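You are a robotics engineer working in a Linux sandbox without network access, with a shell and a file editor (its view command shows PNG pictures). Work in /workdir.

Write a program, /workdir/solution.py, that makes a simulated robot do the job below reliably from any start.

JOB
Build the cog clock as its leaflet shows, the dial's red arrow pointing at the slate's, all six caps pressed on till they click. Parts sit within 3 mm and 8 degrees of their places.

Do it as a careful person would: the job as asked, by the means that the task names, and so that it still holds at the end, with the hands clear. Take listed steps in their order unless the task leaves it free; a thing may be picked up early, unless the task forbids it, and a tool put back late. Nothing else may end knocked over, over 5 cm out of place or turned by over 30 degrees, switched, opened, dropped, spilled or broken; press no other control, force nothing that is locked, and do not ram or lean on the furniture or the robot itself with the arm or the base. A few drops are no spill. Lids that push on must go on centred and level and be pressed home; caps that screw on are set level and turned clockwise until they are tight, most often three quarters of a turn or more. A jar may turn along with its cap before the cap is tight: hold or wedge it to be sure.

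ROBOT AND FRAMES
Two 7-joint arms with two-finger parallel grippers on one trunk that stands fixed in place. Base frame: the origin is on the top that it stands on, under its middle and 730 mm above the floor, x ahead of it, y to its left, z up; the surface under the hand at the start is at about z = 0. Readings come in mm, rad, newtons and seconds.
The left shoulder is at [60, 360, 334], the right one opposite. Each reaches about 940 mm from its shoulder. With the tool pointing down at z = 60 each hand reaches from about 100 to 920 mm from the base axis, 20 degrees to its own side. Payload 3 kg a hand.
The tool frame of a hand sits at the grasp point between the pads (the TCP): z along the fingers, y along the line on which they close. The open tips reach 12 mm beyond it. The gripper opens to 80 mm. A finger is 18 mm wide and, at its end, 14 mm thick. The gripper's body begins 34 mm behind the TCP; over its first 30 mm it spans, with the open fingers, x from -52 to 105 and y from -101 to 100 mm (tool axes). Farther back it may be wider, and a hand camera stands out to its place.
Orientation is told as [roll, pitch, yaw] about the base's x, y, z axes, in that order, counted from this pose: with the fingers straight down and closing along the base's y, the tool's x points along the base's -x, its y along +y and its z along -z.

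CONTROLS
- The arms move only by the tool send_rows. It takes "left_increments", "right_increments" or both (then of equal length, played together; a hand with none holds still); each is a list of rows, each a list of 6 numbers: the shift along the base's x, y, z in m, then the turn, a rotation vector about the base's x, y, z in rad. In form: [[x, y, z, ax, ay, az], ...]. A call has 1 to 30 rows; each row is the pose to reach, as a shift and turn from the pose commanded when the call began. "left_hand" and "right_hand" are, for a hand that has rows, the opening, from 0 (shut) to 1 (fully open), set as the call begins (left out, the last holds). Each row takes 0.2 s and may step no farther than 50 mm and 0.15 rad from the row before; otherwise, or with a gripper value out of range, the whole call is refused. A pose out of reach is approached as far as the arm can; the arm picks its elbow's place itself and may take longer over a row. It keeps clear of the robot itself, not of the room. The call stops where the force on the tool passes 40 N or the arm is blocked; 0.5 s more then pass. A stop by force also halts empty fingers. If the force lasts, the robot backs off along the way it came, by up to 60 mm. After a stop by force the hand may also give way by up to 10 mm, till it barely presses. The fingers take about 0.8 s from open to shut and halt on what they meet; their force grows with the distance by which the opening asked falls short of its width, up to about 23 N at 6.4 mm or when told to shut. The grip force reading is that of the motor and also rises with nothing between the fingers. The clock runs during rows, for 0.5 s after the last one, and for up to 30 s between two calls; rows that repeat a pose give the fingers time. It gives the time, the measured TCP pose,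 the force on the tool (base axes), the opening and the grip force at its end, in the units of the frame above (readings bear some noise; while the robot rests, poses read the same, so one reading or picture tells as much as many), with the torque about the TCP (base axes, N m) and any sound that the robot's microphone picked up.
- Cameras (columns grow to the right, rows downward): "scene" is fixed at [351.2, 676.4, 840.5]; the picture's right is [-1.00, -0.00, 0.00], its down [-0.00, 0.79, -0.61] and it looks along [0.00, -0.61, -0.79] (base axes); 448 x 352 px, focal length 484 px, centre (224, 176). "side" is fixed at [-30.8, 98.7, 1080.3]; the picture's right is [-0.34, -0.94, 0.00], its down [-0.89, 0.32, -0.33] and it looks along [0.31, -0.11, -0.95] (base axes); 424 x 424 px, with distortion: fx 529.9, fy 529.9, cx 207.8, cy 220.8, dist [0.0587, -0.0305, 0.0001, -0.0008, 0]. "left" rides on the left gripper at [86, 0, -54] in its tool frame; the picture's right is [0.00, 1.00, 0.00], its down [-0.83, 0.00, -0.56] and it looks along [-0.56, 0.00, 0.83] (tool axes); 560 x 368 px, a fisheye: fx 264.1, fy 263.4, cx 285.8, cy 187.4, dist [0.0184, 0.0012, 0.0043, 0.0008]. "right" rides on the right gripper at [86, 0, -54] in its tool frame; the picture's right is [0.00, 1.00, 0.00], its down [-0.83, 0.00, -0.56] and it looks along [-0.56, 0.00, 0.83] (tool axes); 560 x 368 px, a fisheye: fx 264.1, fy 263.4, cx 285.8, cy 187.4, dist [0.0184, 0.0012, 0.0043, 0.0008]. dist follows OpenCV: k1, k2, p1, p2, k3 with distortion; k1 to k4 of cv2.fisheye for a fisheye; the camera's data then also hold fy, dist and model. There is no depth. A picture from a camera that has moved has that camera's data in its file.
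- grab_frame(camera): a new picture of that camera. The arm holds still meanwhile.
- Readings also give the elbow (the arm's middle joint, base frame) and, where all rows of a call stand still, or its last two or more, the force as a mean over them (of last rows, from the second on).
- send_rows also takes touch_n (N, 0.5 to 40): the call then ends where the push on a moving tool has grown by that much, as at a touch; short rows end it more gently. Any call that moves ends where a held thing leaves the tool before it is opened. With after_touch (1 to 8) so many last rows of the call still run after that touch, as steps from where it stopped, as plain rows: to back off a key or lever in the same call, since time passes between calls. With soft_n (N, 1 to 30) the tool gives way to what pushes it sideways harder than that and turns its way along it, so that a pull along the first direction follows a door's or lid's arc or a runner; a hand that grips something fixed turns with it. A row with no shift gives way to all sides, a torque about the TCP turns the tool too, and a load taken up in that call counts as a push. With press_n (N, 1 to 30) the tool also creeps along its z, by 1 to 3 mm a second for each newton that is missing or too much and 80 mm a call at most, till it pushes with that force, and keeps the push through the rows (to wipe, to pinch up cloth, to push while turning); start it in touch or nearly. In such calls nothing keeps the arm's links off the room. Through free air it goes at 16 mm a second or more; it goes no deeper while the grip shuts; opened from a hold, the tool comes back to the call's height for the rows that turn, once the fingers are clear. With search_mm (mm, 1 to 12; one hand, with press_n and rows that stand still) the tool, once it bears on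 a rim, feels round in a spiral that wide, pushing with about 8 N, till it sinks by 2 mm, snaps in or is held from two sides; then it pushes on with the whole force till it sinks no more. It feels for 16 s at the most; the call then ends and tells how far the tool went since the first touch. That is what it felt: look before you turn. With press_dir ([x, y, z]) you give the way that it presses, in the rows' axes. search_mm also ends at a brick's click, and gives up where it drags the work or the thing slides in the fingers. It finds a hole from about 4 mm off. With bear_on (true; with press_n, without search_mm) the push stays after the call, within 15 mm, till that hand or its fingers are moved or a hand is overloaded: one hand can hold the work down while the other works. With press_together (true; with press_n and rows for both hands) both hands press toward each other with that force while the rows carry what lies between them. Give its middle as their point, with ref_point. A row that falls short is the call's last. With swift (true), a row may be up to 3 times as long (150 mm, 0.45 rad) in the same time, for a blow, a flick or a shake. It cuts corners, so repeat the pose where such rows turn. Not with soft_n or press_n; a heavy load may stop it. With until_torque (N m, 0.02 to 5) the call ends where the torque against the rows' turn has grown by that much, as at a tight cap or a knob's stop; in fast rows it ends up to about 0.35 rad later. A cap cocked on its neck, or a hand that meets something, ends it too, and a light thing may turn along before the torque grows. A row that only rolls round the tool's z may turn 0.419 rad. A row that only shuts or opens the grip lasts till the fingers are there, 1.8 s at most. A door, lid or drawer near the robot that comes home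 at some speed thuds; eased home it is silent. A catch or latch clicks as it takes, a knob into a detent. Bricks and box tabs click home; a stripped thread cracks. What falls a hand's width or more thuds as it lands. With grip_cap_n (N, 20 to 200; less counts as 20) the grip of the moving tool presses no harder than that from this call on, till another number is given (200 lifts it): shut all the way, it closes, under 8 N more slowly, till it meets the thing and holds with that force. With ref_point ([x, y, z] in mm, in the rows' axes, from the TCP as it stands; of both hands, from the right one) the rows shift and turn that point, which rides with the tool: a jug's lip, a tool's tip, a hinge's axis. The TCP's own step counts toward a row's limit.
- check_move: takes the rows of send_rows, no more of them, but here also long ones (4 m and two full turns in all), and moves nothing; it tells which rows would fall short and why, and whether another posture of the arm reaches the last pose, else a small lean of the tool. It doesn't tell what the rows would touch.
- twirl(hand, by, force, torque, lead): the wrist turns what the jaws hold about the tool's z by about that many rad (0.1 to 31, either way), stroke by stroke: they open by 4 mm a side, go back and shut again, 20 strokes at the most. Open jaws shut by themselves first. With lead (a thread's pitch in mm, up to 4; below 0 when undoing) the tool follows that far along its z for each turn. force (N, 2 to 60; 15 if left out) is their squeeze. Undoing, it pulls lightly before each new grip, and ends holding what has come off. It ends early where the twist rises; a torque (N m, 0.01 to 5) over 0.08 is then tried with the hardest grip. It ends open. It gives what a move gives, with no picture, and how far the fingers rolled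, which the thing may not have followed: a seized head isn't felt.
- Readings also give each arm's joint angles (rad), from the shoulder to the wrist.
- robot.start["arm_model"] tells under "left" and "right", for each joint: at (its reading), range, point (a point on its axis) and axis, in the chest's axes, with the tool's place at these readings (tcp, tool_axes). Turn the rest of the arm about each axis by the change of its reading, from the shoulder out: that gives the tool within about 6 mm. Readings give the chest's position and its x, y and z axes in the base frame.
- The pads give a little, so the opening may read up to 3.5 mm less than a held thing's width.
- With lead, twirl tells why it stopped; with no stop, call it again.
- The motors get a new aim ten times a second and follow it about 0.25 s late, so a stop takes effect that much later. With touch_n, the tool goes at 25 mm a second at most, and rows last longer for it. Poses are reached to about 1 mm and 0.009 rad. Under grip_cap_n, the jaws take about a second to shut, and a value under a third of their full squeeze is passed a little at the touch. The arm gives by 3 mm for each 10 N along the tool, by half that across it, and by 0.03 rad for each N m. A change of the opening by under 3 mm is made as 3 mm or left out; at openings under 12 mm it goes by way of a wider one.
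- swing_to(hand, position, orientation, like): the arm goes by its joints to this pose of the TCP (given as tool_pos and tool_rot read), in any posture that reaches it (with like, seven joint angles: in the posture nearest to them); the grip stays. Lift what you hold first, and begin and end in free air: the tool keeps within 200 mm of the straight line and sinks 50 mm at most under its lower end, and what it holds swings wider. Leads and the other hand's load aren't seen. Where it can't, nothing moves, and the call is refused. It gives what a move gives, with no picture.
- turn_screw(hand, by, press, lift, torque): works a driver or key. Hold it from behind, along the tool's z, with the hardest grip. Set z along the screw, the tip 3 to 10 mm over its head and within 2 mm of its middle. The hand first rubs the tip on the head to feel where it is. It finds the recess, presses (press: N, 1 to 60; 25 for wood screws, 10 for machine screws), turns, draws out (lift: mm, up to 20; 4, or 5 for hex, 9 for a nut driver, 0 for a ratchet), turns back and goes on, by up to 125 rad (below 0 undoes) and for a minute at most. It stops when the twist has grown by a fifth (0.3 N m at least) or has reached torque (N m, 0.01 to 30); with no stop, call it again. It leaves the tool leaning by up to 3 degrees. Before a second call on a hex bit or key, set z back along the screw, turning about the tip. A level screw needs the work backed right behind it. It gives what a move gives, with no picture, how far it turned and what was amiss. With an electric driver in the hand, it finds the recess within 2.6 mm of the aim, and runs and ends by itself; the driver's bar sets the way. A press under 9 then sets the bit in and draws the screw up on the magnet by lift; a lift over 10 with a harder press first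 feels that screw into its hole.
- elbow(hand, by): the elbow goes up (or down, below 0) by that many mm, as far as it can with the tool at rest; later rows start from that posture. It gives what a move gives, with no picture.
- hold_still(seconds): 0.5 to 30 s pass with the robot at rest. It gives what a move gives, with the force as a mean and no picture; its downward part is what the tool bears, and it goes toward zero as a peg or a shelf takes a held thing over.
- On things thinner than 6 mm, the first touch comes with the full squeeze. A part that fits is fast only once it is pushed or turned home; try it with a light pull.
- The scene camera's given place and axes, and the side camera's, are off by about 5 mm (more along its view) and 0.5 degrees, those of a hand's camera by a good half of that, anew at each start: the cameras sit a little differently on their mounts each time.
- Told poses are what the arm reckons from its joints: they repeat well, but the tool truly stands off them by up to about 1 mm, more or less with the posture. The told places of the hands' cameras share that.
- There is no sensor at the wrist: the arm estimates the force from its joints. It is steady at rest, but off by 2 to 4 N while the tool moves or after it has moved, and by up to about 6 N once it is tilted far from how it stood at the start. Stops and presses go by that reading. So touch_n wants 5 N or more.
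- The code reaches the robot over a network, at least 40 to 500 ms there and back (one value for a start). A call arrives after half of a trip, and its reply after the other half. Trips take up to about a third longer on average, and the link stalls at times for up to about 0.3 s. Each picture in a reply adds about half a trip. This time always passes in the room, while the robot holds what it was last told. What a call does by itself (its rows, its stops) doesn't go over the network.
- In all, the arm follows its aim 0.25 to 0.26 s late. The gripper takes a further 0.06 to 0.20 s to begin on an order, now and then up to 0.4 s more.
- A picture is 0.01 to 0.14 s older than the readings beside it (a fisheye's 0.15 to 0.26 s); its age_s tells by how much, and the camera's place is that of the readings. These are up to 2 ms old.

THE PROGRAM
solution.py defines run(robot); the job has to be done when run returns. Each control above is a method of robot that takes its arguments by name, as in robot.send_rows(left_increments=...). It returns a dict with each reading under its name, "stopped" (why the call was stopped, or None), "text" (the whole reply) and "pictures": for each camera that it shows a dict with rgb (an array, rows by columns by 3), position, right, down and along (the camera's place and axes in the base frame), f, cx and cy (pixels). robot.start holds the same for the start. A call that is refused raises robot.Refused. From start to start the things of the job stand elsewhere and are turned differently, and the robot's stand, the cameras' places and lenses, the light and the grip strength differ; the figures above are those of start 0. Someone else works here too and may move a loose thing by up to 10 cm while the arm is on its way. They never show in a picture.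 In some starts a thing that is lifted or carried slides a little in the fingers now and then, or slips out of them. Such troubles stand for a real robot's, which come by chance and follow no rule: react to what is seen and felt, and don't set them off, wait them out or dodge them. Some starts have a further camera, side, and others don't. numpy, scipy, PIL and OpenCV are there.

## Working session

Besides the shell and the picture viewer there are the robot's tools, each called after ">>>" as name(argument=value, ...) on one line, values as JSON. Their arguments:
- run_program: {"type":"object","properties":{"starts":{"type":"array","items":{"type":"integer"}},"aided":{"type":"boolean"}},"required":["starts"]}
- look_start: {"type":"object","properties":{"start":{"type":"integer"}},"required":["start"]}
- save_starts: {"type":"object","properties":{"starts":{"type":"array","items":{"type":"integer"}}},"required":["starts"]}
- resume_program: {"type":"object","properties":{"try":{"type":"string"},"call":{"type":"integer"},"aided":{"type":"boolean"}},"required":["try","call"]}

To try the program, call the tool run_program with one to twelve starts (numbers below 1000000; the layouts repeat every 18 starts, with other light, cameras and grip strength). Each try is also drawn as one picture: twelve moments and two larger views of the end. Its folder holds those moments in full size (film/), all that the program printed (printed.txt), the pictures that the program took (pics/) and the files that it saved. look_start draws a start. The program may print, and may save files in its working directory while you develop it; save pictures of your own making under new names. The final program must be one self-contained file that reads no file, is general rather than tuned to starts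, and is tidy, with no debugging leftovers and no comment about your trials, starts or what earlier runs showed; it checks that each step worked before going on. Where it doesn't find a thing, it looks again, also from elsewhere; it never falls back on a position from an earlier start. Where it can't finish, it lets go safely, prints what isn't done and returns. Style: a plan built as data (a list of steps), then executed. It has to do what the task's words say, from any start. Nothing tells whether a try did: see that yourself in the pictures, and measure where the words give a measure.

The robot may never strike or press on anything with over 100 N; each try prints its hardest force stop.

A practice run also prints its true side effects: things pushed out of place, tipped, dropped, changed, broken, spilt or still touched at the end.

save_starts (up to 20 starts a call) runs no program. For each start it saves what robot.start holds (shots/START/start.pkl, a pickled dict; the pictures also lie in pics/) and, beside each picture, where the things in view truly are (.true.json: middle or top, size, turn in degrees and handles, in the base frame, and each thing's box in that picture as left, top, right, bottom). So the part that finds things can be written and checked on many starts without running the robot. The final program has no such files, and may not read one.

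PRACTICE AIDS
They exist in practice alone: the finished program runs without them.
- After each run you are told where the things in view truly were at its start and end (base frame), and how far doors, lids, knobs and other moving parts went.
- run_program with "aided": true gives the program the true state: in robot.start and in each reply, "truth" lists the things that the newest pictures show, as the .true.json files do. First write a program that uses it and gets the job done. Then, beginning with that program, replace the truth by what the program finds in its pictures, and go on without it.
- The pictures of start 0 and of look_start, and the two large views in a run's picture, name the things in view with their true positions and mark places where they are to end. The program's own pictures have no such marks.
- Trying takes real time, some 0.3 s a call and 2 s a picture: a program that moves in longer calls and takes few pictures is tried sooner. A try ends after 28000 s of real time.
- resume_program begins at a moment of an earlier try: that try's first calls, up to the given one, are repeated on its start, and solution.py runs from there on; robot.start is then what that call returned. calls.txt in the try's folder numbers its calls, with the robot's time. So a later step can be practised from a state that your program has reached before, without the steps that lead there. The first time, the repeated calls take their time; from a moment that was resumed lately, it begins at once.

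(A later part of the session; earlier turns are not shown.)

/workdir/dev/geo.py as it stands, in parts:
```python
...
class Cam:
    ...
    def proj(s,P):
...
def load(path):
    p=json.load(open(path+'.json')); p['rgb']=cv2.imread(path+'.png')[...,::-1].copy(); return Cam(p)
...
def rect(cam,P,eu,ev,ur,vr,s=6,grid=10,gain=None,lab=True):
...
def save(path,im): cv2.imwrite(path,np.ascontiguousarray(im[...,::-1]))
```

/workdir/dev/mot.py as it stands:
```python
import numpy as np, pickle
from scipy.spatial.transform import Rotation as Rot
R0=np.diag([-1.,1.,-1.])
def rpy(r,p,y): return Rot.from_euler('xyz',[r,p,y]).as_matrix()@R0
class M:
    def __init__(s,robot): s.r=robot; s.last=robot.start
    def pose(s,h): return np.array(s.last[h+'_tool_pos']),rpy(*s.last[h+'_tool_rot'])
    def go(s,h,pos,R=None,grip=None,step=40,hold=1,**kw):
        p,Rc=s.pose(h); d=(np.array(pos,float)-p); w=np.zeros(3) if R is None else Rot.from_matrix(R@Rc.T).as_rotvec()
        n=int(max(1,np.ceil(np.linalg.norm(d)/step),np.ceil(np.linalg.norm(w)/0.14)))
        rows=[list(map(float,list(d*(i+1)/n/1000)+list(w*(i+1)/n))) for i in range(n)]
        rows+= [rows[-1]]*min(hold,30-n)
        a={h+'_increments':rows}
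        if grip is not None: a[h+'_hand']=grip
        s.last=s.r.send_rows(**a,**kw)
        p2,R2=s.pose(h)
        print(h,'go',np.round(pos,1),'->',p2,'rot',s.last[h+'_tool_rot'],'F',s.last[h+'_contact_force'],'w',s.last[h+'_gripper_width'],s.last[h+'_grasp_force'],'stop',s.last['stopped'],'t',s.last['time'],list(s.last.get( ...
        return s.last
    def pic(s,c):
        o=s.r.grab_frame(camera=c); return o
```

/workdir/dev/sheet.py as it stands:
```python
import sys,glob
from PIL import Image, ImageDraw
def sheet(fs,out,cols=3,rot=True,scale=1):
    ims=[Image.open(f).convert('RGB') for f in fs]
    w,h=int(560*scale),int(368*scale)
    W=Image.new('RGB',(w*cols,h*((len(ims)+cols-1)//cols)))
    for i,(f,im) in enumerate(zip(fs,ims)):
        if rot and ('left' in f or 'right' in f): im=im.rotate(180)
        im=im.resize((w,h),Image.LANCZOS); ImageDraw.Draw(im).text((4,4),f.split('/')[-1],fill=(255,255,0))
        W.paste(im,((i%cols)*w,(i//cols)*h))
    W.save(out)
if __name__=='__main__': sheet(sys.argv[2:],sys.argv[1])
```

View /workdir/view/a.png

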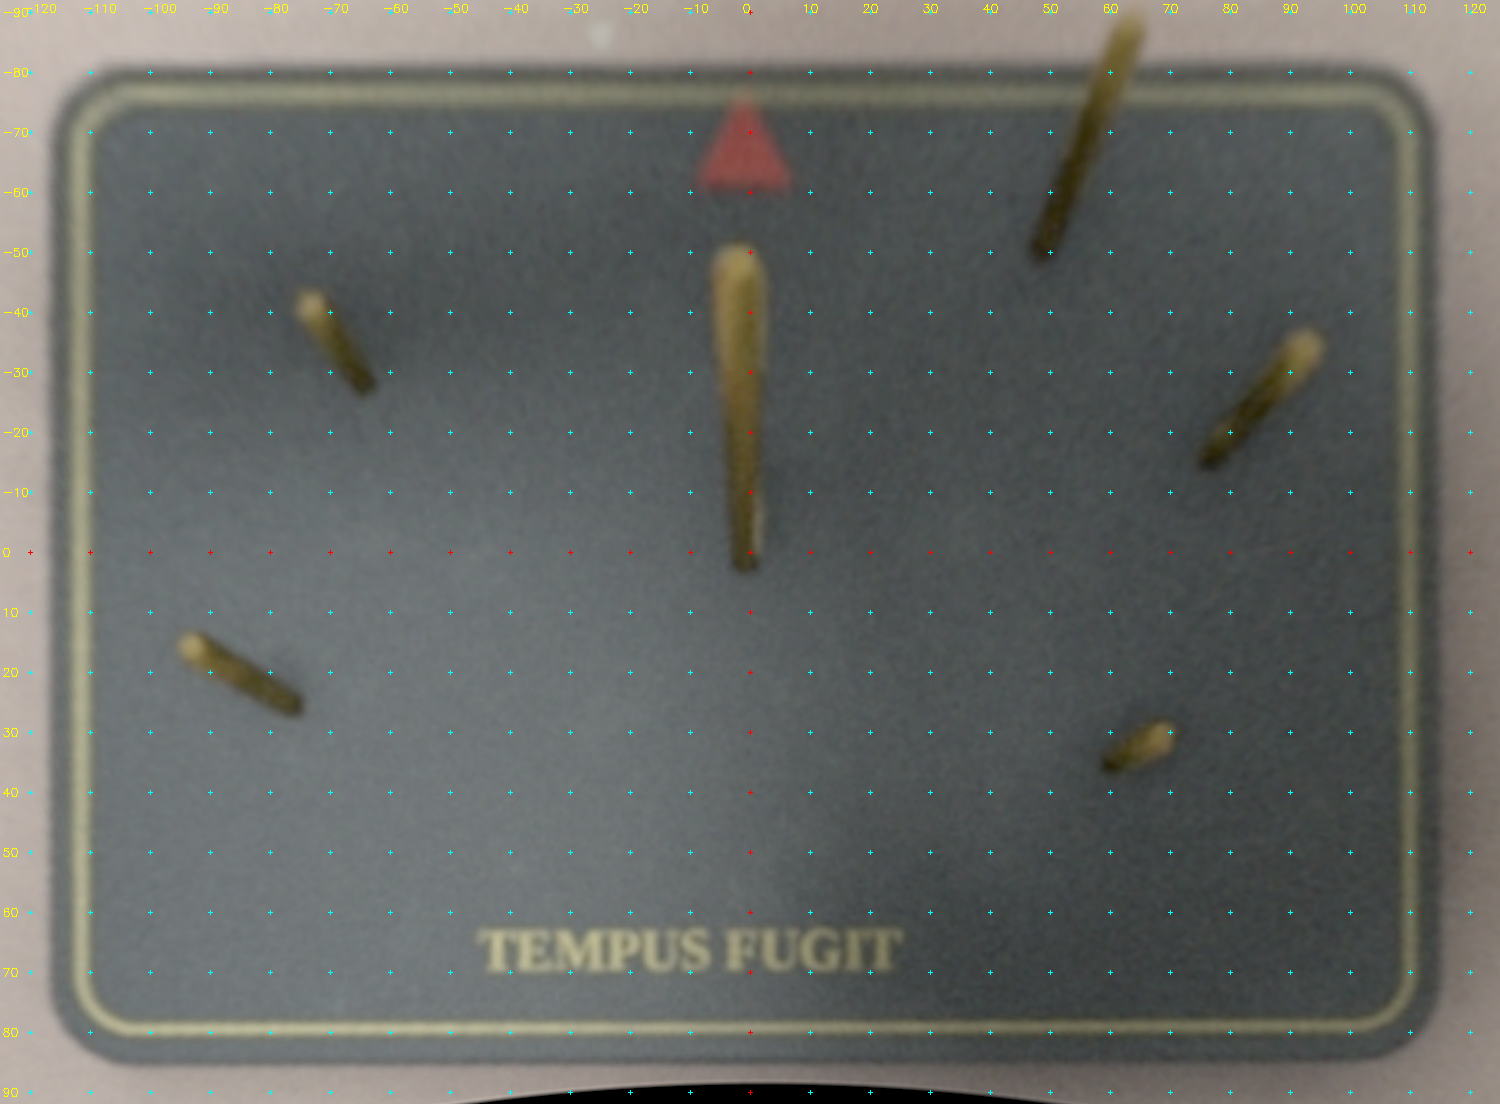

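View /workdir/view/b.png

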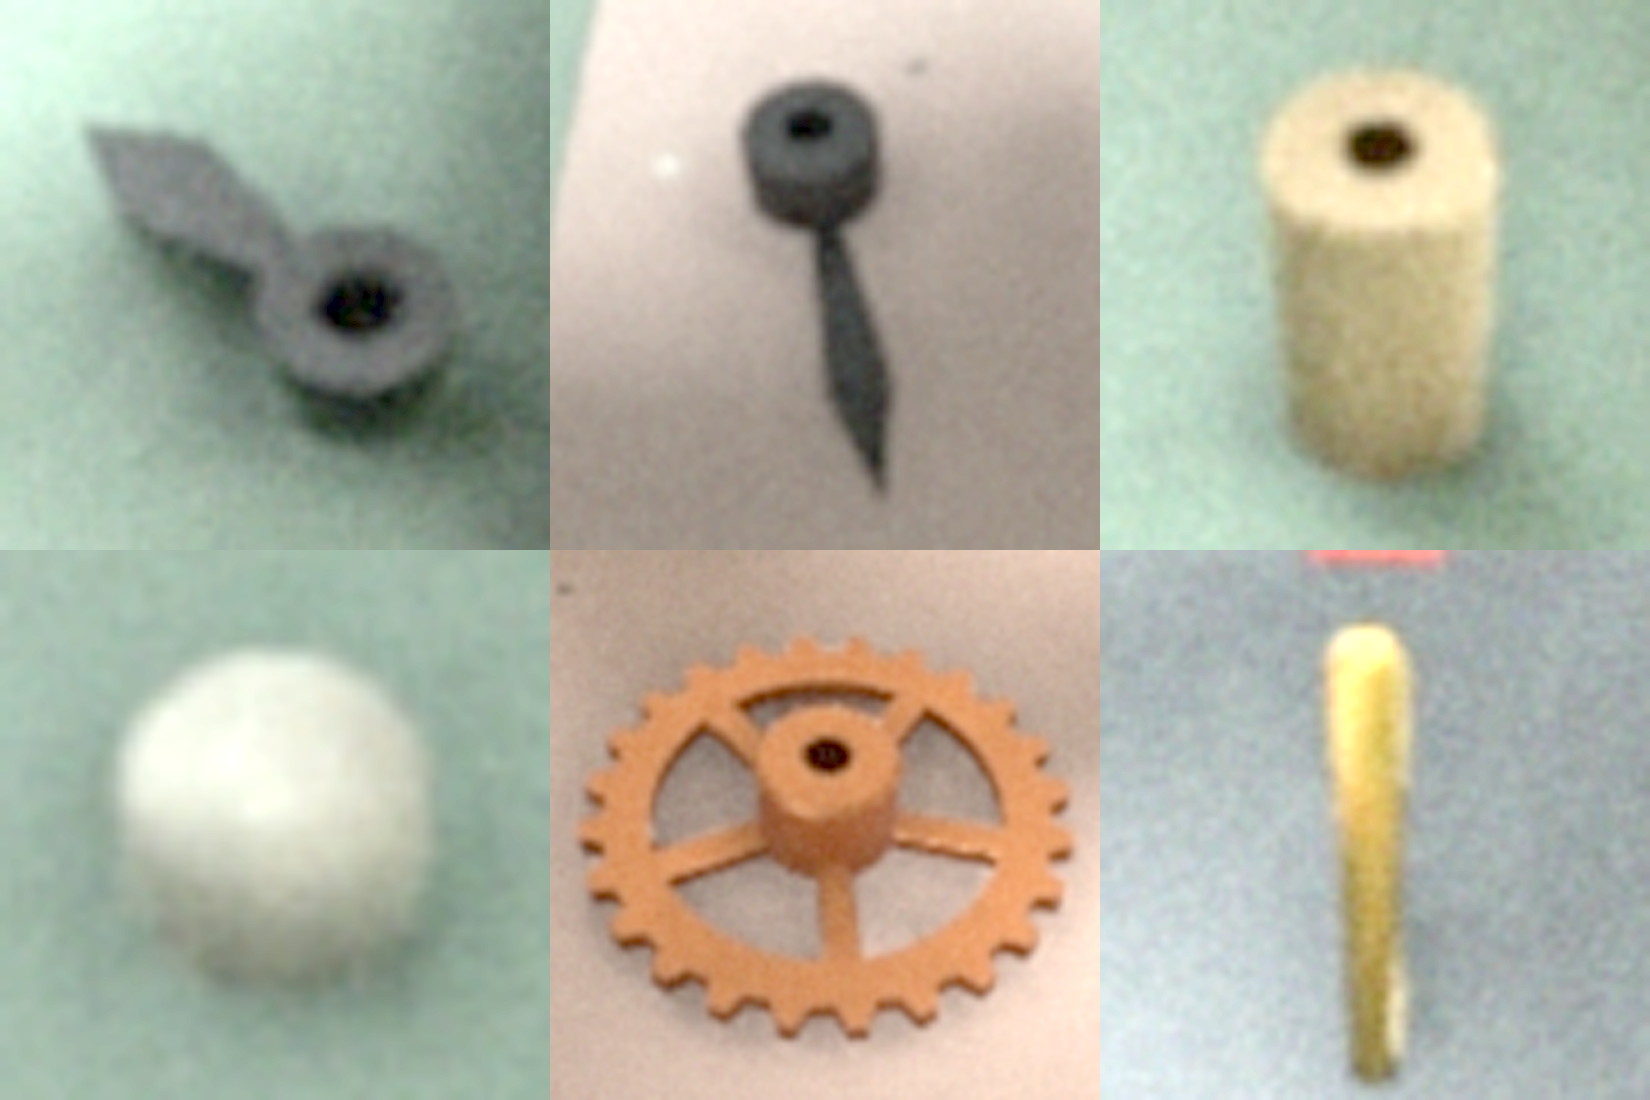

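```bash
cd /workdir; cat > dev/ba_slate.py <<'E'
import sys,glob; sys.path.insert(0,'dev')
from geo import *
from scipy.optimize import least_squares
from scipy.ndimage import map_coordinates, gaussian_filter1d
import copy
def moved(c,x):
    k=copy.copy(c); k.pos=c.pos+x[:3]@c.R; k.R=Rot.from_rotvec(x[3:]).as_matrix().T@c.R; return k
def model(m):
    a,b=m[0],m[1]; pins=m[2:14].reshape(6,2); H=[70,20,30,20,30,40]
    P=[];T=[];K=[]
    for s in(-1,1):
        for u in np.arange(-98,99,4.):
            if s==1 and abs(u)<6: continue
            P.append([u,s*b,0]);T.append([1,0,0]);K.append(0)
        for v in np.arange(-66,67,4.): P.append([s*a,v,0]);T.append([0,1,0]);K.append(0)
    for i,(p,h) in enumerate(zip(pins,H)):
        for z in np.arange(4,h-4,2.): P.append([p[0],p[1],z]);T.append([0,0,1]);K.append(1+i)
    return np.array(P,float),np.array(T,float),np.array(K)
def ridge(c,P,T,R):
    im=c.rgb.astype(np.float32); Y=(im[...,0]+im[...,1])/2-im[...,2]*1.0
    p=c.proj(P); t=c.proj(P+T)-p; l=np.linalg.norm(t,axis=1); t/=l[:,None]; n=np.stack([-t[:,1],t[:,0]],1)
    s=np.arange(-R-6,R+6.01,0.25)
    prof=sum(map_coordinates(Y,(p[:,None]+n[:,None]*s[None,:,None]+t[:,None]*k).transpose(2,0,1)[::-1],order=1,mode='nearest') for k in(-1,0,1))/3
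    w=264/np.linalg.norm(P-c.pos,axis=1)
    r=-gaussian_filter1d(prof,7,order=2,axis=1)[:,24:-24]; s=s[24:-24]
    i=np.clip(r.argmax(1),1,len(s)-2); k=np.arange(len(P)); y0,y1,y2=r[k,i-1],r[k,i],r[k,i+1]
    off=s[i]+0.25*np.clip((y0-y2)/(2*(y0-2*y1+y2)-1e-9),-1,1)
    ok=(y1>0.03)&(p[:,0]>8)&(p[:,0]<552)&(p[:,1]>6)&(p[:,1]<255)&(np.hypot(p[:,0]-c.cx,p[:,1]-c.cy)<275)&(l>0.35)
    return p+n*off[:,None],n,ok
if __name__=='__main__':
    d='runs/006_start9/pics/'
    cams=[load(d+n+'_right') for n in '052 054 057 059 061 064 066 068'.split()]
    S=np.array([[0,1,0],[-1,0,0],[0,0,1.]]); O=np.array([315,0,22.])
    m=np.array([112,79,0,0,-64,30,-76,-24,62,-34,78,17,50,52.]); X=np.zeros((len(cams),6))
    for R in(7,4,2,2):
        P,T,K=model(m); obs=[ridge(moved(c,x),P@S.T+O,T@S.T,R) for c,x in zip(cams,X)]
        def res(z):
            mm=np.r_[112,z[:13]]; P,_,_=model(mm); out=[]
            for c,x,(q,n,ok) in zip(cams,z[13:].reshape(-1,6),obs):
                out.append((((moved(c,x).proj(P@S.T+O)-q)*n).sum(1))[ok])
            return np.concatenate(out)
        r=least_squares(res,np.r_[m[1:],X.ravel()],loss='cauchy',f_scale=0.3,x_scale=np.r_[np.ones(13),np.tile([1,1,1,.005,.005,.005],len(cams))])
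        m=np.r_[112,r.x[:13]]; X=r.x[13:].reshape(-1,6); print(R,len(r.fun),np.median(abs(r.fun)),m.round(2))
    np.set_printoptions(suppress=True); print(np.c_[X[:,:3].round(2),np.degrees(X[:,3:]).round(2)])
    true=[moved(c,x) for c,x in zip(cams,X)]
    def res2(z):
        out=[]
        for c,t in zip(cams,true):
            k=moved(c,z[:6]); Rz=Rot.from_rotvec(z[9:12]).as_matrix()
            out.append(np.r_[Rz@((t.pos-O)*z[12])+O+z[6:9]-k.pos, 200*Rot.from_matrix(Rz@t.R.T@k.R).as_rotvec()])
        return np.concatenate(out)
    r=least_squares(res2,np.r_[np.zeros(12),1]); print(r.x.round(4)); print(r.fun.reshape(-1,6).round(2))
    save('view/a.png',rect(true[2],O,[0,-1,0],[-1,0,0],(-125,125),(-92,92),s=6,gain=0.6))
E
python3 dev/ba_slate.py
```

```text
7 1645 0.062074012802956255 [ 1.120e+02  7.881e+01  8.000e-02 -8.300e-01 -6.483e+01  3.055e+01
 -7.680e+01 -2.418e+01  6.250e+01 -3.420e+01  7.877e+01  1.718e+01
  5.040e+01  5.250e+01]
4 1645 0.06287891760488853 [ 1.120e+02  7.880e+01  4.000e-02 -7.200e-01 -6.479e+01  3.057e+01
 -7.683e+01 -2.417e+01  6.252e+01 -3.418e+01  7.868e+01  1.719e+01
  5.044e+01  5.246e+01]
2 1643 0.06432991029424809 [ 1.120e+02  7.880e+01  8.000e-02 -8.000e-01 -6.483e+01  3.058e+01
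 -7.681e+01 -2.417e+01  6.254e+01 -3.418e+01  7.862e+01  1.719e+01
  5.044e+01  5.244e+01]
2 1643 0.0638030017673121 [ 1.120e+02  7.880e+01  8.000e-02 -7.900e-01 -6.482e+01  3.058e+01
 -7.681e+01 -2.416e+01  6.254e+01 -3.418e+01  7.859e+01  1.718e+01
  5.044e+01  5.244e+01]
[[-0.72  0.92 -1.39 -0.06  0.05  0.04]
 [-0.93  0.79 -1.61 -0.03 -0.06  0.11]
 [-0.34  1.14 -1.52 -0.16 -0.16  0.04]
 [-0.51  1.37 -1.07 -0.07 -0.11  0.09]
 [-0.55  3.33 -1.24  0.17 -0.07  0.07]
 [-1.01  3.2  -1.03  0.13 -0.12 -0.01]
 [-0.73  1.76 -1.19 -0.04 -0.12  0.06]
 [-0.45  1.07 -1.69 -0.14 -0.18  0.05]]
[-0.0409  2.4641 -2.3147 -0.0005 -0.0032  0.0027 -0.1209  0.5116  2.9153
 -0.0011 -0.0004 -0.0022  0.9917]
[[ 0.34  0.52  0.01 -0.09  0.38  0.35]
 [ 0.05 -0.12  0.07 -0.02  0.1  -0.08]
 [-0.25  0.54  0.14 -0.37 -0.54 -0.07]
 [-0.14  0.19 -0.15 -0.26 -0.25 -0.11]
 [ 0.13 -0.3   0.08  0.51  0.14 -0.07]
 [ 0.67 -0.21 -0.14 -0.08  0.46  0.16]
 [-0.1  -0.13 -0.2  -0.08  0.02 -0.08]
 [-0.69 -0.5   0.19  0.07 -0.36 -0.07]]
```

```bash
cd /workdir; (cat dev/mot.py; cat <<'E'
def run(robot):
    m=M(robot)
    np.set_printoptions(suppress=True)
    def rel(d,n=1,hold=1,grip=None,**kw):
        rows=[[float(v)*(i+1)/n/1000 for v in d]+[0,0,0] for i in range(n)]; rows+=[rows[-1]]*hold
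        if grip is not None: kw['left_hand']=grip
        o=m.last=robot.send_rows(left_increments=rows,**kw)
        ex=[l for l in o['text'].split('\n') if not l.startswith(('left','right','chest','time'))]
        print('rel',d,kw,'->',o['left_tool_pos'],o['left_tool_rot'],'F',o['left_contact_force'],'w',o['left_gripper_width'],o['left_grasp_force'],o['stopped'],o['time'],ex)
    m.go('left',[330,203,80],grip=0.5)
    for i in range(2): rel([0,0,0])
    for d in [[.3,0,0]]*3+[[-.3,0,0]]*3+[[0,.3,0]]*3+[[0,-.3,0]]*3: rel(d)
    m.go('left',[330,203,28.5],rpy(0,0,0)); m.go('left',[330,203,28.5],rpy(0,0,0)); m.pic('left')
    rel([0,0,0],hold=5,grip=0); m.pic('left')
    m.go('left',[330,203,110]); m.pic('left')
    P=np.array([365-24,76,0.])
    m.go('left',P+[0,0,110],rpy(0,0,-1.3)); m.go('left',P+[0,0,72],rpy(0,0,-1.3));m.go('left',P+[0,0,72],rpy(0,0,-1.3)); m.pic('left')
    rel([0,0,-16],n=6,touch_n=5); m.pic('left')
    rel([0,0,0],press_n=8,search_mm=4); m.pic('left')
    rel([0,0,-25],n=8,touch_n=6); m.pic('left')
    rel([0,0,0],hold=4,grip=0.35); m.pic('left')
    m.go('left',P+[0,0,110]); m.pic('left')
    m.go('left',[237,165,110],rpy(0,0,-1.0)); m.go('left',[237,165,27],rpy(0,0,-1.0)); m.go('left',[237,165,27],rpy(0,0,-1.0)); m.pic('left')
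    rel([0,0,0],hold=5,grip=0); m.pic('left')
    m.go('left',[237,165,110]); m.pic('left')
    P=np.array([365+30,64,0.])
    m.go('left',P+[0,0,110],rpy(0,0,-2.0)); m.go('left',P+[0,0,62],rpy(0,0,-2.0));m.go('left',P+[0,0,62],rpy(0,0,-2.0)); m.pic('left')
    rel([0,0,-12],n=6,touch_n=5); m.pic('left')
    rel([0,0,0],press_n=20,search_mm=4); m.pic('left')
    rel([0,0,0],hold=4,grip=0.35); m.pic('left')
    m.go('left',P+[0,0,110]); m.pic('left')
E
) > solution.py
```

```text
(no output)
```

>>> run_program(starts=[1], aided=true)

```text
start 1: the program ran to its end; ended at 79 s after 56 calls; force stops 0; side effects: none; picture: runs/007_start1/film.png
truly, at the start (base frame, mm): slate plaque middle [365.0, 0.0, 52.0], turned -90.0 degrees; big brass wheel middle [472.0, 306.0, 18.0], turned 164.0 degrees; copper wheel middle [460.0, 200.0, 18.0], turned -90.0 degrees; short spacer middle [135.0, 211.0, 5.0], turned -165.0 degrees; big steel wheel middle [489.0, -315.0, 18.0], turned -92.0 degrees; teal wheel middle [476.0, -168.0, 18.0], turned 128.0 degrees; short spacer middle [218.0, 118.0, 17.0], turned 50.0 degrees; small brass wheel middle [330.0, 203.0, 18.0], turned -180.0 degrees; middle spacer middle [227.0, 327.0, 22.0], turned -142.0 degrees; tall spacer middle [154.0, 118.0, 15.0], turned 146.0 degrees; clock dial middle [335.0, -292.0, 18.0], turned -90.0 degrees; hour hand middle [147.0, -41.0, 5.0], turned -101.0 degrees; minute hand middle [140.0, 61.0, 5.0], turned -33.0 degrees; pearl cap middle [237.0, 165.0, 18.0], turned -90.0 degrees; pearl cap middle [143.0, -162.0, 6.0], turned 113.0 degrees; pearl cap middle [65.0, 158.0, 6.0], turned 98.0 degrees
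truly, at the end (base frame, mm): slate plaque middle [363.0, 0.0, 52.0], turned -89.0 degrees; big brass wheel middle [472.0, 306.0, 18.0], turned 164.0 degrees; copper wheel middle [460.0, 200.0, 18.0], turned -90.0 degrees; short spacer middle [135.0, 211.0, 5.0], turned -165.0 degrees; big steel wheel middle [489.0, -315.0, 18.0], turned -92.0 degrees; teal wheel middle [476.0, -168.0, 18.0], turned 128.0 degrees; short spacer middle [218.0, 118.0, 17.0], turned 50.0 degrees; small brass wheel middle [338.0, 76.0, 30.0], turned 105.0 degrees; middle spacer middle [227.0, 327.0, 22.0], turned -142.0 degrees; tall spacer middle [154.0, 118.0, 15.0], turned 146.0 degrees; clock dial middle [335.0, -292.0, 18.0], turned -90.0 degrees; hour hand middle [147.0, -41.0, 5.0], turned -101.0 degrees; minute hand middle [140.0, 61.0, 5.0], turned -33.0 degrees; pearl cap middle [392.0, 65.0, 42.0], turned -147.0 degrees; pearl cap middle [143.0, -162.0, 6.0], turned 113.0 degrees; pearl cap middle [65.0, 158.0, 6.0], turned 98.0 degrees
 changed by as much as was asked; the commanded pose now lies on the row's line, as far along as the tool got"]
rel [0, 0, 0] {'left_hand': 0.35} -> [340.5, 77.1, 39.9] [0.005, -0.009, -1.311] F [-0.9, -1.3, -0.2] w 28.1 0.0 None 46.3 []
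left go [341.  76. 110.] -> [340.9  76.4 109.9] rot [0.005, -0.009, -1.311] F [0.6, -0.5, -0.8] w 28.1 0.0 stop None t 48.2 []
left go [237 165 110] -> [237.  164.6 110.5] rot [-0.004, 0.002, -1.0] F [0.7, -1.3, -0.4] w 28.1 0.1 stop None t 51.3 []
left go [237 165  27] -> [237.  164.5  26.4] rot [0.003, 0.002, -1.0] F [-0.9, -1.0, 2.2] w 28.1 0.1 stop None t 52.9 []
left go [237 165  27] -> [237.1 165.3  27.2] rot [0.003, 0.002, -1.0] F [-0.6, -0.5, 1.6] w 28.1 0.0 stop None t 54.1 []
rel [0, 0, 0] {'left_hand': 0} -> [237.1, 165.4, 27.2] [0.0, -0.007, -1.0] F [-0.6, -0.5, 0.8] w 14.8 31.0 None 57.0 []
left go [237 165 110] -> [237.1 164.6 110. ] rot [0.002, 0.0, -1.0] F [-3.0, 0.0, -0.4] w 14.8 30.5 stop None t 59.1 []
left go [395.  64. 110.] -> [395.2  64.6 109.5] rot [-0.004, -0.002, -2.0] F [-0.5, -0.5, 0.0] w 14.8 31.1 stop None t 62.2 []
left go [395.  64.  62.] -> [394.8  63.2  62.4] rot [0.005, -0.002, -1.998] F [1.2, -1.1, 1.0] w 14.8 30.6 stop None t 63.6 []
left go [395.  64.  62.] -> [394.6  64.3  62.2] rot [-0.005, 0.0, -1.998] F [0.7, -0.2, -0.2] w 14.8 31.2 stop None t 64.8 []
rel [0, 0, -12] {'touch_n': 5} -> [394.6, 64.8, 52.6] [-0.004, 0.0, -1.998] F [-1.2, -1.6, -1.8] w 14.8 30.5 stopped in row 7 (left hand): the force on the tool changed by as much as was asked; the commanded pose now lies on the row's line, as far along as the tool got 67.5 ["stopped in row 7 (left hand): the force on the tool changed by as much as was asked; the commanded pose now lies on the row's line, as far along as the tool got"]
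rel [0, 0, 0] {'press_n': 20, 'search_mm': 4} -> [392.1, 64.4, 51.5] [-0.002, 0.0, -1.996] F [-1.9, -0.1, -1.6] w 14.8 30.8 stopped in row 2 (left hand): it sank and bears again, or is held from two sides; the commanded pose is now the measured one 74.5 ['the left tool went since the first touch: [-2.5, -0.5, -1.0]', 'heard: snap', 'stopped in row 2 (left hand): it sank and bears again, or is held from two sides; the commanded pose is now the measured one']
rel [0, 0, 0] {'left_hand': 0.35} -> [392.6, 63.1, 52.4] [-0.002, 0.0, -1.998] F [-0.7, -2.1, -0.9] w 28.1 0.0 None 77.0 []
left go [395.  64. 110.] -> [394.7  64.7 110. ] rot [-0.002, 0.0, -1.998] F [-0.9, -1.5, 0.0] w 28.1 0.1 stop None t 78.8 []
```

```bash
cd /workdir; head -28 runs/007_start1/printed.txt | cut -c1-330; fs=($(ls runs/007_start1/pics/*.png | grep -v 000_)); python3 dev/sheet.py view/a.png ${fs[@]:0:9} ${fs[@]:11:3} ${fs[@]:14:3}
```

```text
left go [330 203  80] -> [329.5 202.7  79.7] rot [0.0, 0.0, 0.0] F [0.1, -0.8, 0.3] w 40.0 0.0 stop None t 2.7 []
rel [0, 0, 0] {} -> [329.8, 202.6, 79.9] [0.0, 0.0, -0.002] F [0.1, -0.8, 0.2] w 40.0 0.1 None 3.9 []
rel [0, 0, 0] {} -> [329.8, 202.6, 79.9] [0.0, 0.0, -0.002] F [0.1, -0.8, 0.3] w 40.0 0.1 None 5.1 []
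rel [0.3, 0, 0] {} -> [329.8, 202.6, 79.9] [0.0, 0.0, -0.002] F [0.1, -0.8, 0.3] w 40.0 0.0 None 6.3 []
rel [0.3, 0, 0] {} -> [330.7, 202.7, 80.0] [0.0, 0.0, 0.0] F [0.5, -1.6, -1.1] w 40.0 0.0 None 7.5 []
rel [0.3, 0, 0] {} -> [330.7, 202.6, 80.0] [0.0, 0.0, -0.002] F [0.4, -1.7, -1.1] w 40.0 0.1 None 8.7 []
rel [-0.3, 0, 0] {} -> [330.7, 202.6, 80.0] [0.0, 0.0, -0.002] F [0.4, -1.7, -1.2] w 40.0 0.1 None 9.9 []
rel [-0.3, 0, 0] {} -> [330.7, 202.7, 80.0] [0.0, 0.0, -0.002] F [0.4, -1.6, -1.1] w 40.0 0.1 None 11.1 []
rel [-0.3, 0, 0] {} -> [330.0, 202.6, 79.8] [0.0, 0.0, -0.002] F [-0.7, -1.8, -0.1] w 40.0 0.1 None 12.3 []
rel [0, 0.3, 0] {} -> [330.0, 202.7, 79.7] [0.0, 0.0, -0.002] F [-0.7, -1.8, -0.1] w 40.0 0.2 None 13.5 []
rel [0, 0.3, 0] {} -> [329.7, 203.6, 79.8] [0.0, 0.0, 0.0] F [-0.1, -2.0, -0.5] w 40.0 0.1 None 14.7 []
rel [0, 0.3, 0] {} -> [329.7, 203.6, 79.8] [0.0, 0.0, -0.002] F [-0.1, -2.0, -0.4] w 40.0 0.0 None 16.0 []
rel [0, -0.3, 0] {} -> [329.7, 203.6, 79.8] [0.0, 0.0, -0.002] F [-0.1, -2.0, -0.5] w 40.0 0.0 None 17.2 []
rel [0, -0.3, 0] {} -> [329.9, 202.8, 79.9] [0.0, 0.0, -0.002] F [0.3, -1.8, 0.0] w 40.0 0.1 None 18.4 []
rel [0, -0.3, 0] {} -> [329.9, 202.8, 79.9] [0.0, 0.0, -0.002] F [0.3, -1.8, -0.1] w 40.0 0.0 None 19.6 []
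left go [330.  203.   28.5] -> [330.5 203.2  28.4] rot [0.0, 0.0, -0.002] F [1.1, -1.3, 2.0] w 40.0 0.0 stop None t 21.0 []
left go [330.  203.   28.5] -> [329.7 203.   28.2] rot [0.0, 0.0, -0.002] F [0.8, -1.2, 1.7] w 40.0 0.0 stop None t 22.2 []
rel [0, 0, 0] {'left_hand': 0} -> [329.7, 203.0, 28.2] [0.0, 0.0, -0.002] F [0.7, -1.0, 1.8] w 15.1 30.8 None 25.1 []
left go [330 203 110] -> [329.2 202.5 110.6] rot [0.0, 0.0, 0.0] F [0.1, -0.1, 0.5] w 15.1 30.5 stop None t 27.1 []
left go [341.  76. 110.] -> [341.3  76.4 109.8] rot [0.002, -0.002, -1.293] F [0.5, 0.6, 0.1] w 15.1 30.9 stop None t 30.6 []
left go [341.  76.  72.] -> [341.4  75.9  71.9] rot [-0.007, 0.0, -1.302] F [1.0, -1.2, 0.4] w 15.1 31.0 stop None t 31.9 []
left go [341.  76.  72.] -> [341.3  76.   71.9] rot [0.002, -0.002, -1.301] F [0.6, -1.6, 0.6] w 15.1 30.8 stop None t 33.1 []
rel [0, 0, -16] {'touch_n': 5} -> [341.4, 76.4, 56.4] [0.002, 0.0, -1.302] F [1.4, 0.2, 0.3] w 15.1 30.7 None 35.8 []
rel [0, 0, 0] {'press_n': 8, 'search_mm': 4} -> [340.5, 77.1, 40.1] [0.005, -0.007, -1.309] F [-0.4, -0.3, -0.7] w 15.1 31.3 stopped in row 2 (left hand): it sank and bears again, or is held from two sides; the commanded pose is now the measured one 42.1 ['the left tool went since the first touch: [-0.6, 1.3, -0.2]', 'stopped in
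rel [0, 0, -25] {'touch_n': 6} -> [340.5, 77.1, 39.9] [0.003, -0.009, -1.311] F [-1.0, -1.3, -0.4] w 15.1 30.8 stopped in row 2 (left hand): the force on the tool changed by as much as was asked; the commanded pose now lies on the row's line, as far along as the tool got 43.7 ["stopped in row 2 (left hand): the force on the tool
rel [0, 0, 0] {'left_hand': 0.35} -> [340.5, 77.1, 39.9] [0.005, -0.009, -1.311] F [-0.9, -1.3, -0.2] w 28.1 0.0 None 46.3 []
left go [341.  76. 110.] -> [340.9  76.4 109.9] rot [0.005, -0.009, -1.311] F [0.6, -0.5, -0.8] w 28.1 0.0 stop None t 48.2 []
left go [237 165 110] -> [237.  164.6 110.5] rot [-0.004, 0.002, -1.0] F [0.7, -1.3, -0.4] w 28.1 0.1 stop None t 51.3 []
```

View /workdir/view/a.png

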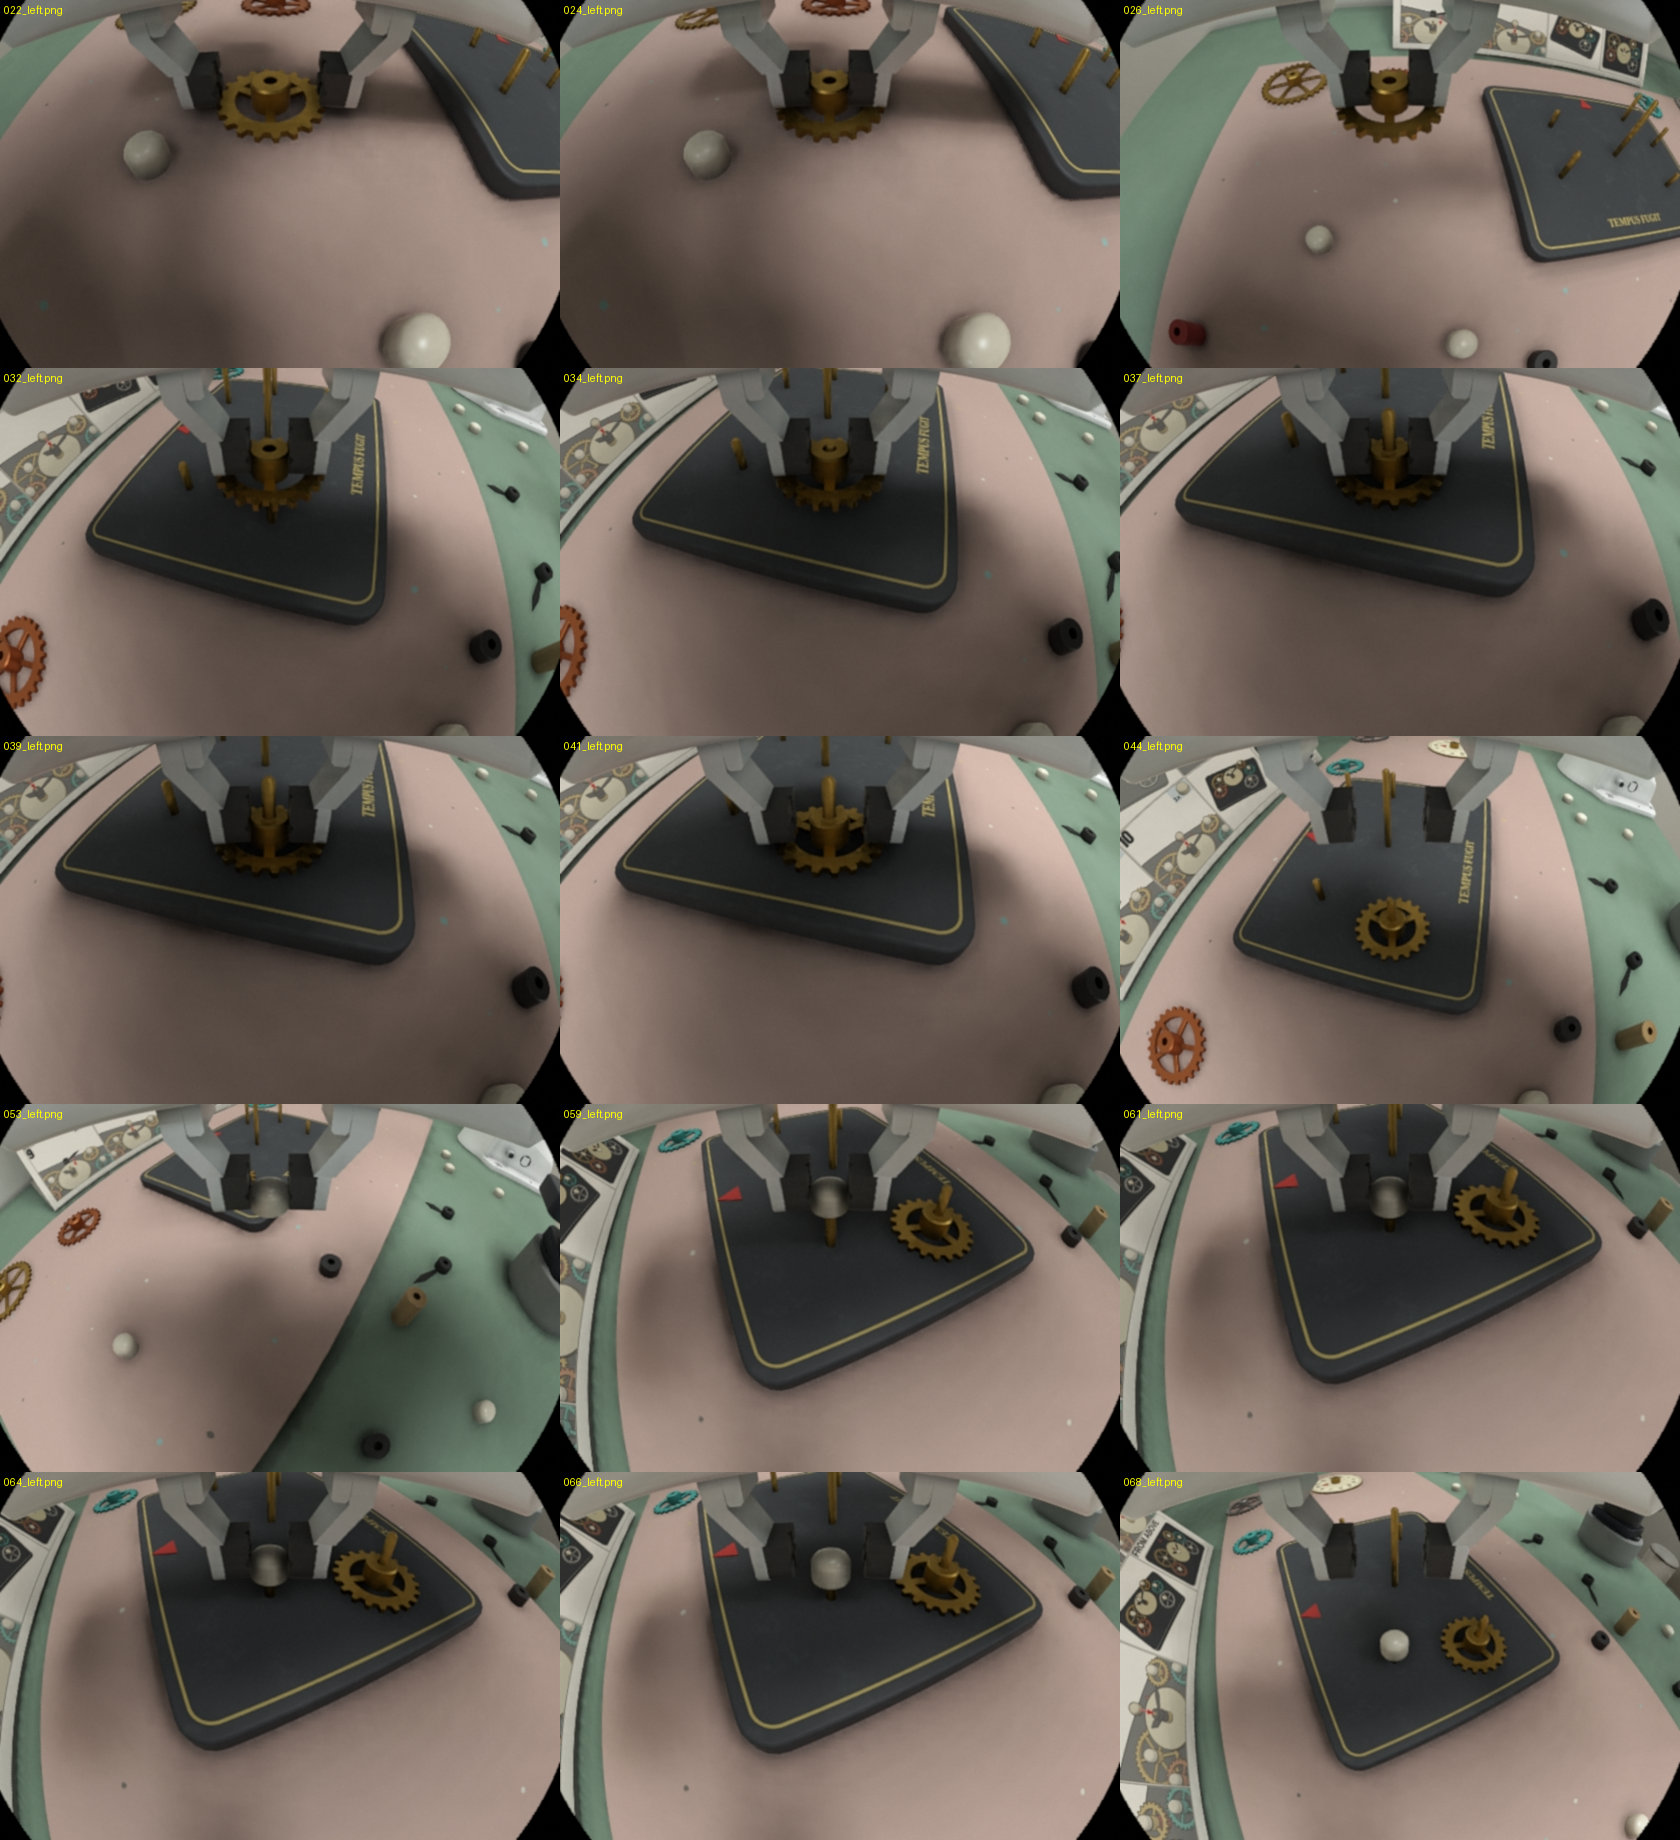

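```bash
cd /workdir; python3 - <<'E'
import sys; sys.path.insert(0,'dev')
from geo import *
np.set_printoptions(suppress=True,precision=4)
for s in range(0,18,3):
    d=pickle.load(open(f'shots/{s}/start.pkl','rb'))
    for h in('left','right'):
        R=rpy(*d[h+'_tool_rot']); c=Cam(d['pictures'][h])
        print(s,h,((c.pos-d[h+'_tool_pos'])@R).round(1),(c.R@R)[2],(c.R@R)[0])
E
(cat dev/mot.py; cat <<'E'
def run(robot):
    m=M(robot)
    np.set_printoptions(suppress=True)
    def look(h,cam,yaw,pitch):
        R=rpy(0,pitch,yaw); o=m.go(h,np.array(cam)-R@[87.4,0,-54],R,hold=0); print('   q',o[h+'_joint angles'],[l for l in o['text'].split('\n') if not l.startswith(('left','right','chest','time'))]); m.pic(h)
    m.go('left',np.array(robot.start['left_tool_pos'])*[0,1,0]+[450,0,330])
    m.go('right',[450,-400,330])
    look('left',[400,270,330],0,0.594)
    look('left',[400,0,300],0,0.594)
    look('left',[330,60,260],-0.8,0.45)
    look('left',[200,130,330],-1.57,0.594)
    m.go('left',[400,250,300],rpy(0,0.3,-0.5))
    m.go('left',[400,420,330],rpy(0,0,0))
    look('right',[400,-300,330],0,0.594)
    look('right',[400,-60,300],0,0.594)
    look('right',[330,-100,260],0.8,0.45)
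    look('right',[200,-130,330],1.57,0.594)
    m.go('right',[350,-100,300],rpy(0,0.3,1.57))
    look('right',[220,130,300],1.57,0.45)
E
) > solution.py
```

```text
0 left [ 87.4  -0.4 -53.6] [-0.5626  0.0003  0.8267] [-0.0003  1.     -0.0005]
0 right [ 87.4   0.  -53.9] [-0.5625 -0.0002  0.8268] [-0.0003  1.      0.    ]
3 left [ 85.1  -0.1 -53.4] [-0.5621  0.0011  0.8271] [ 0.0002  1.     -0.0012]
3 right [ 85.3  -0.3 -53.8] [-0.5623  0.0016  0.8269] [-0.     1.    -0.002]
6 left [ 87.4   0.3 -53.6] [-0.5631 -0.0003  0.8264] [-0.0002  1.      0.0003]
6 right [ 87.3   0.2 -54. ] [-0.5634  0.0008  0.8262] [ 0.0003  1.     -0.0008]
9 left [ 86.    1.  -53.8] [-0.5619 -0.0003  0.8272] [0.0012 1.     0.0012]
9 right [ 85.9   0.9 -53.9] [-0.5625 -0.0017  0.8268] [-0.0001  1.      0.002 ]
12 left [ 85.1   0.3 -53.5] [-0.5602 -0.0016  0.8284] [-0.0004  1.      0.0017]
12 right [ 85.   -0.4 -53.9] [-0.5618 -0.0002  0.8273] [0.0005 1.     0.0006]
15 left [ 85.3   0.2 -53.3] [-0.5636  0.0012  0.8261] [ 0.0004  1.     -0.0012]
15 right [ 85.2  -0.5 -54.3] [-0.5636  0.0022  0.8261] [ 0.0008  1.     -0.002 ]
```

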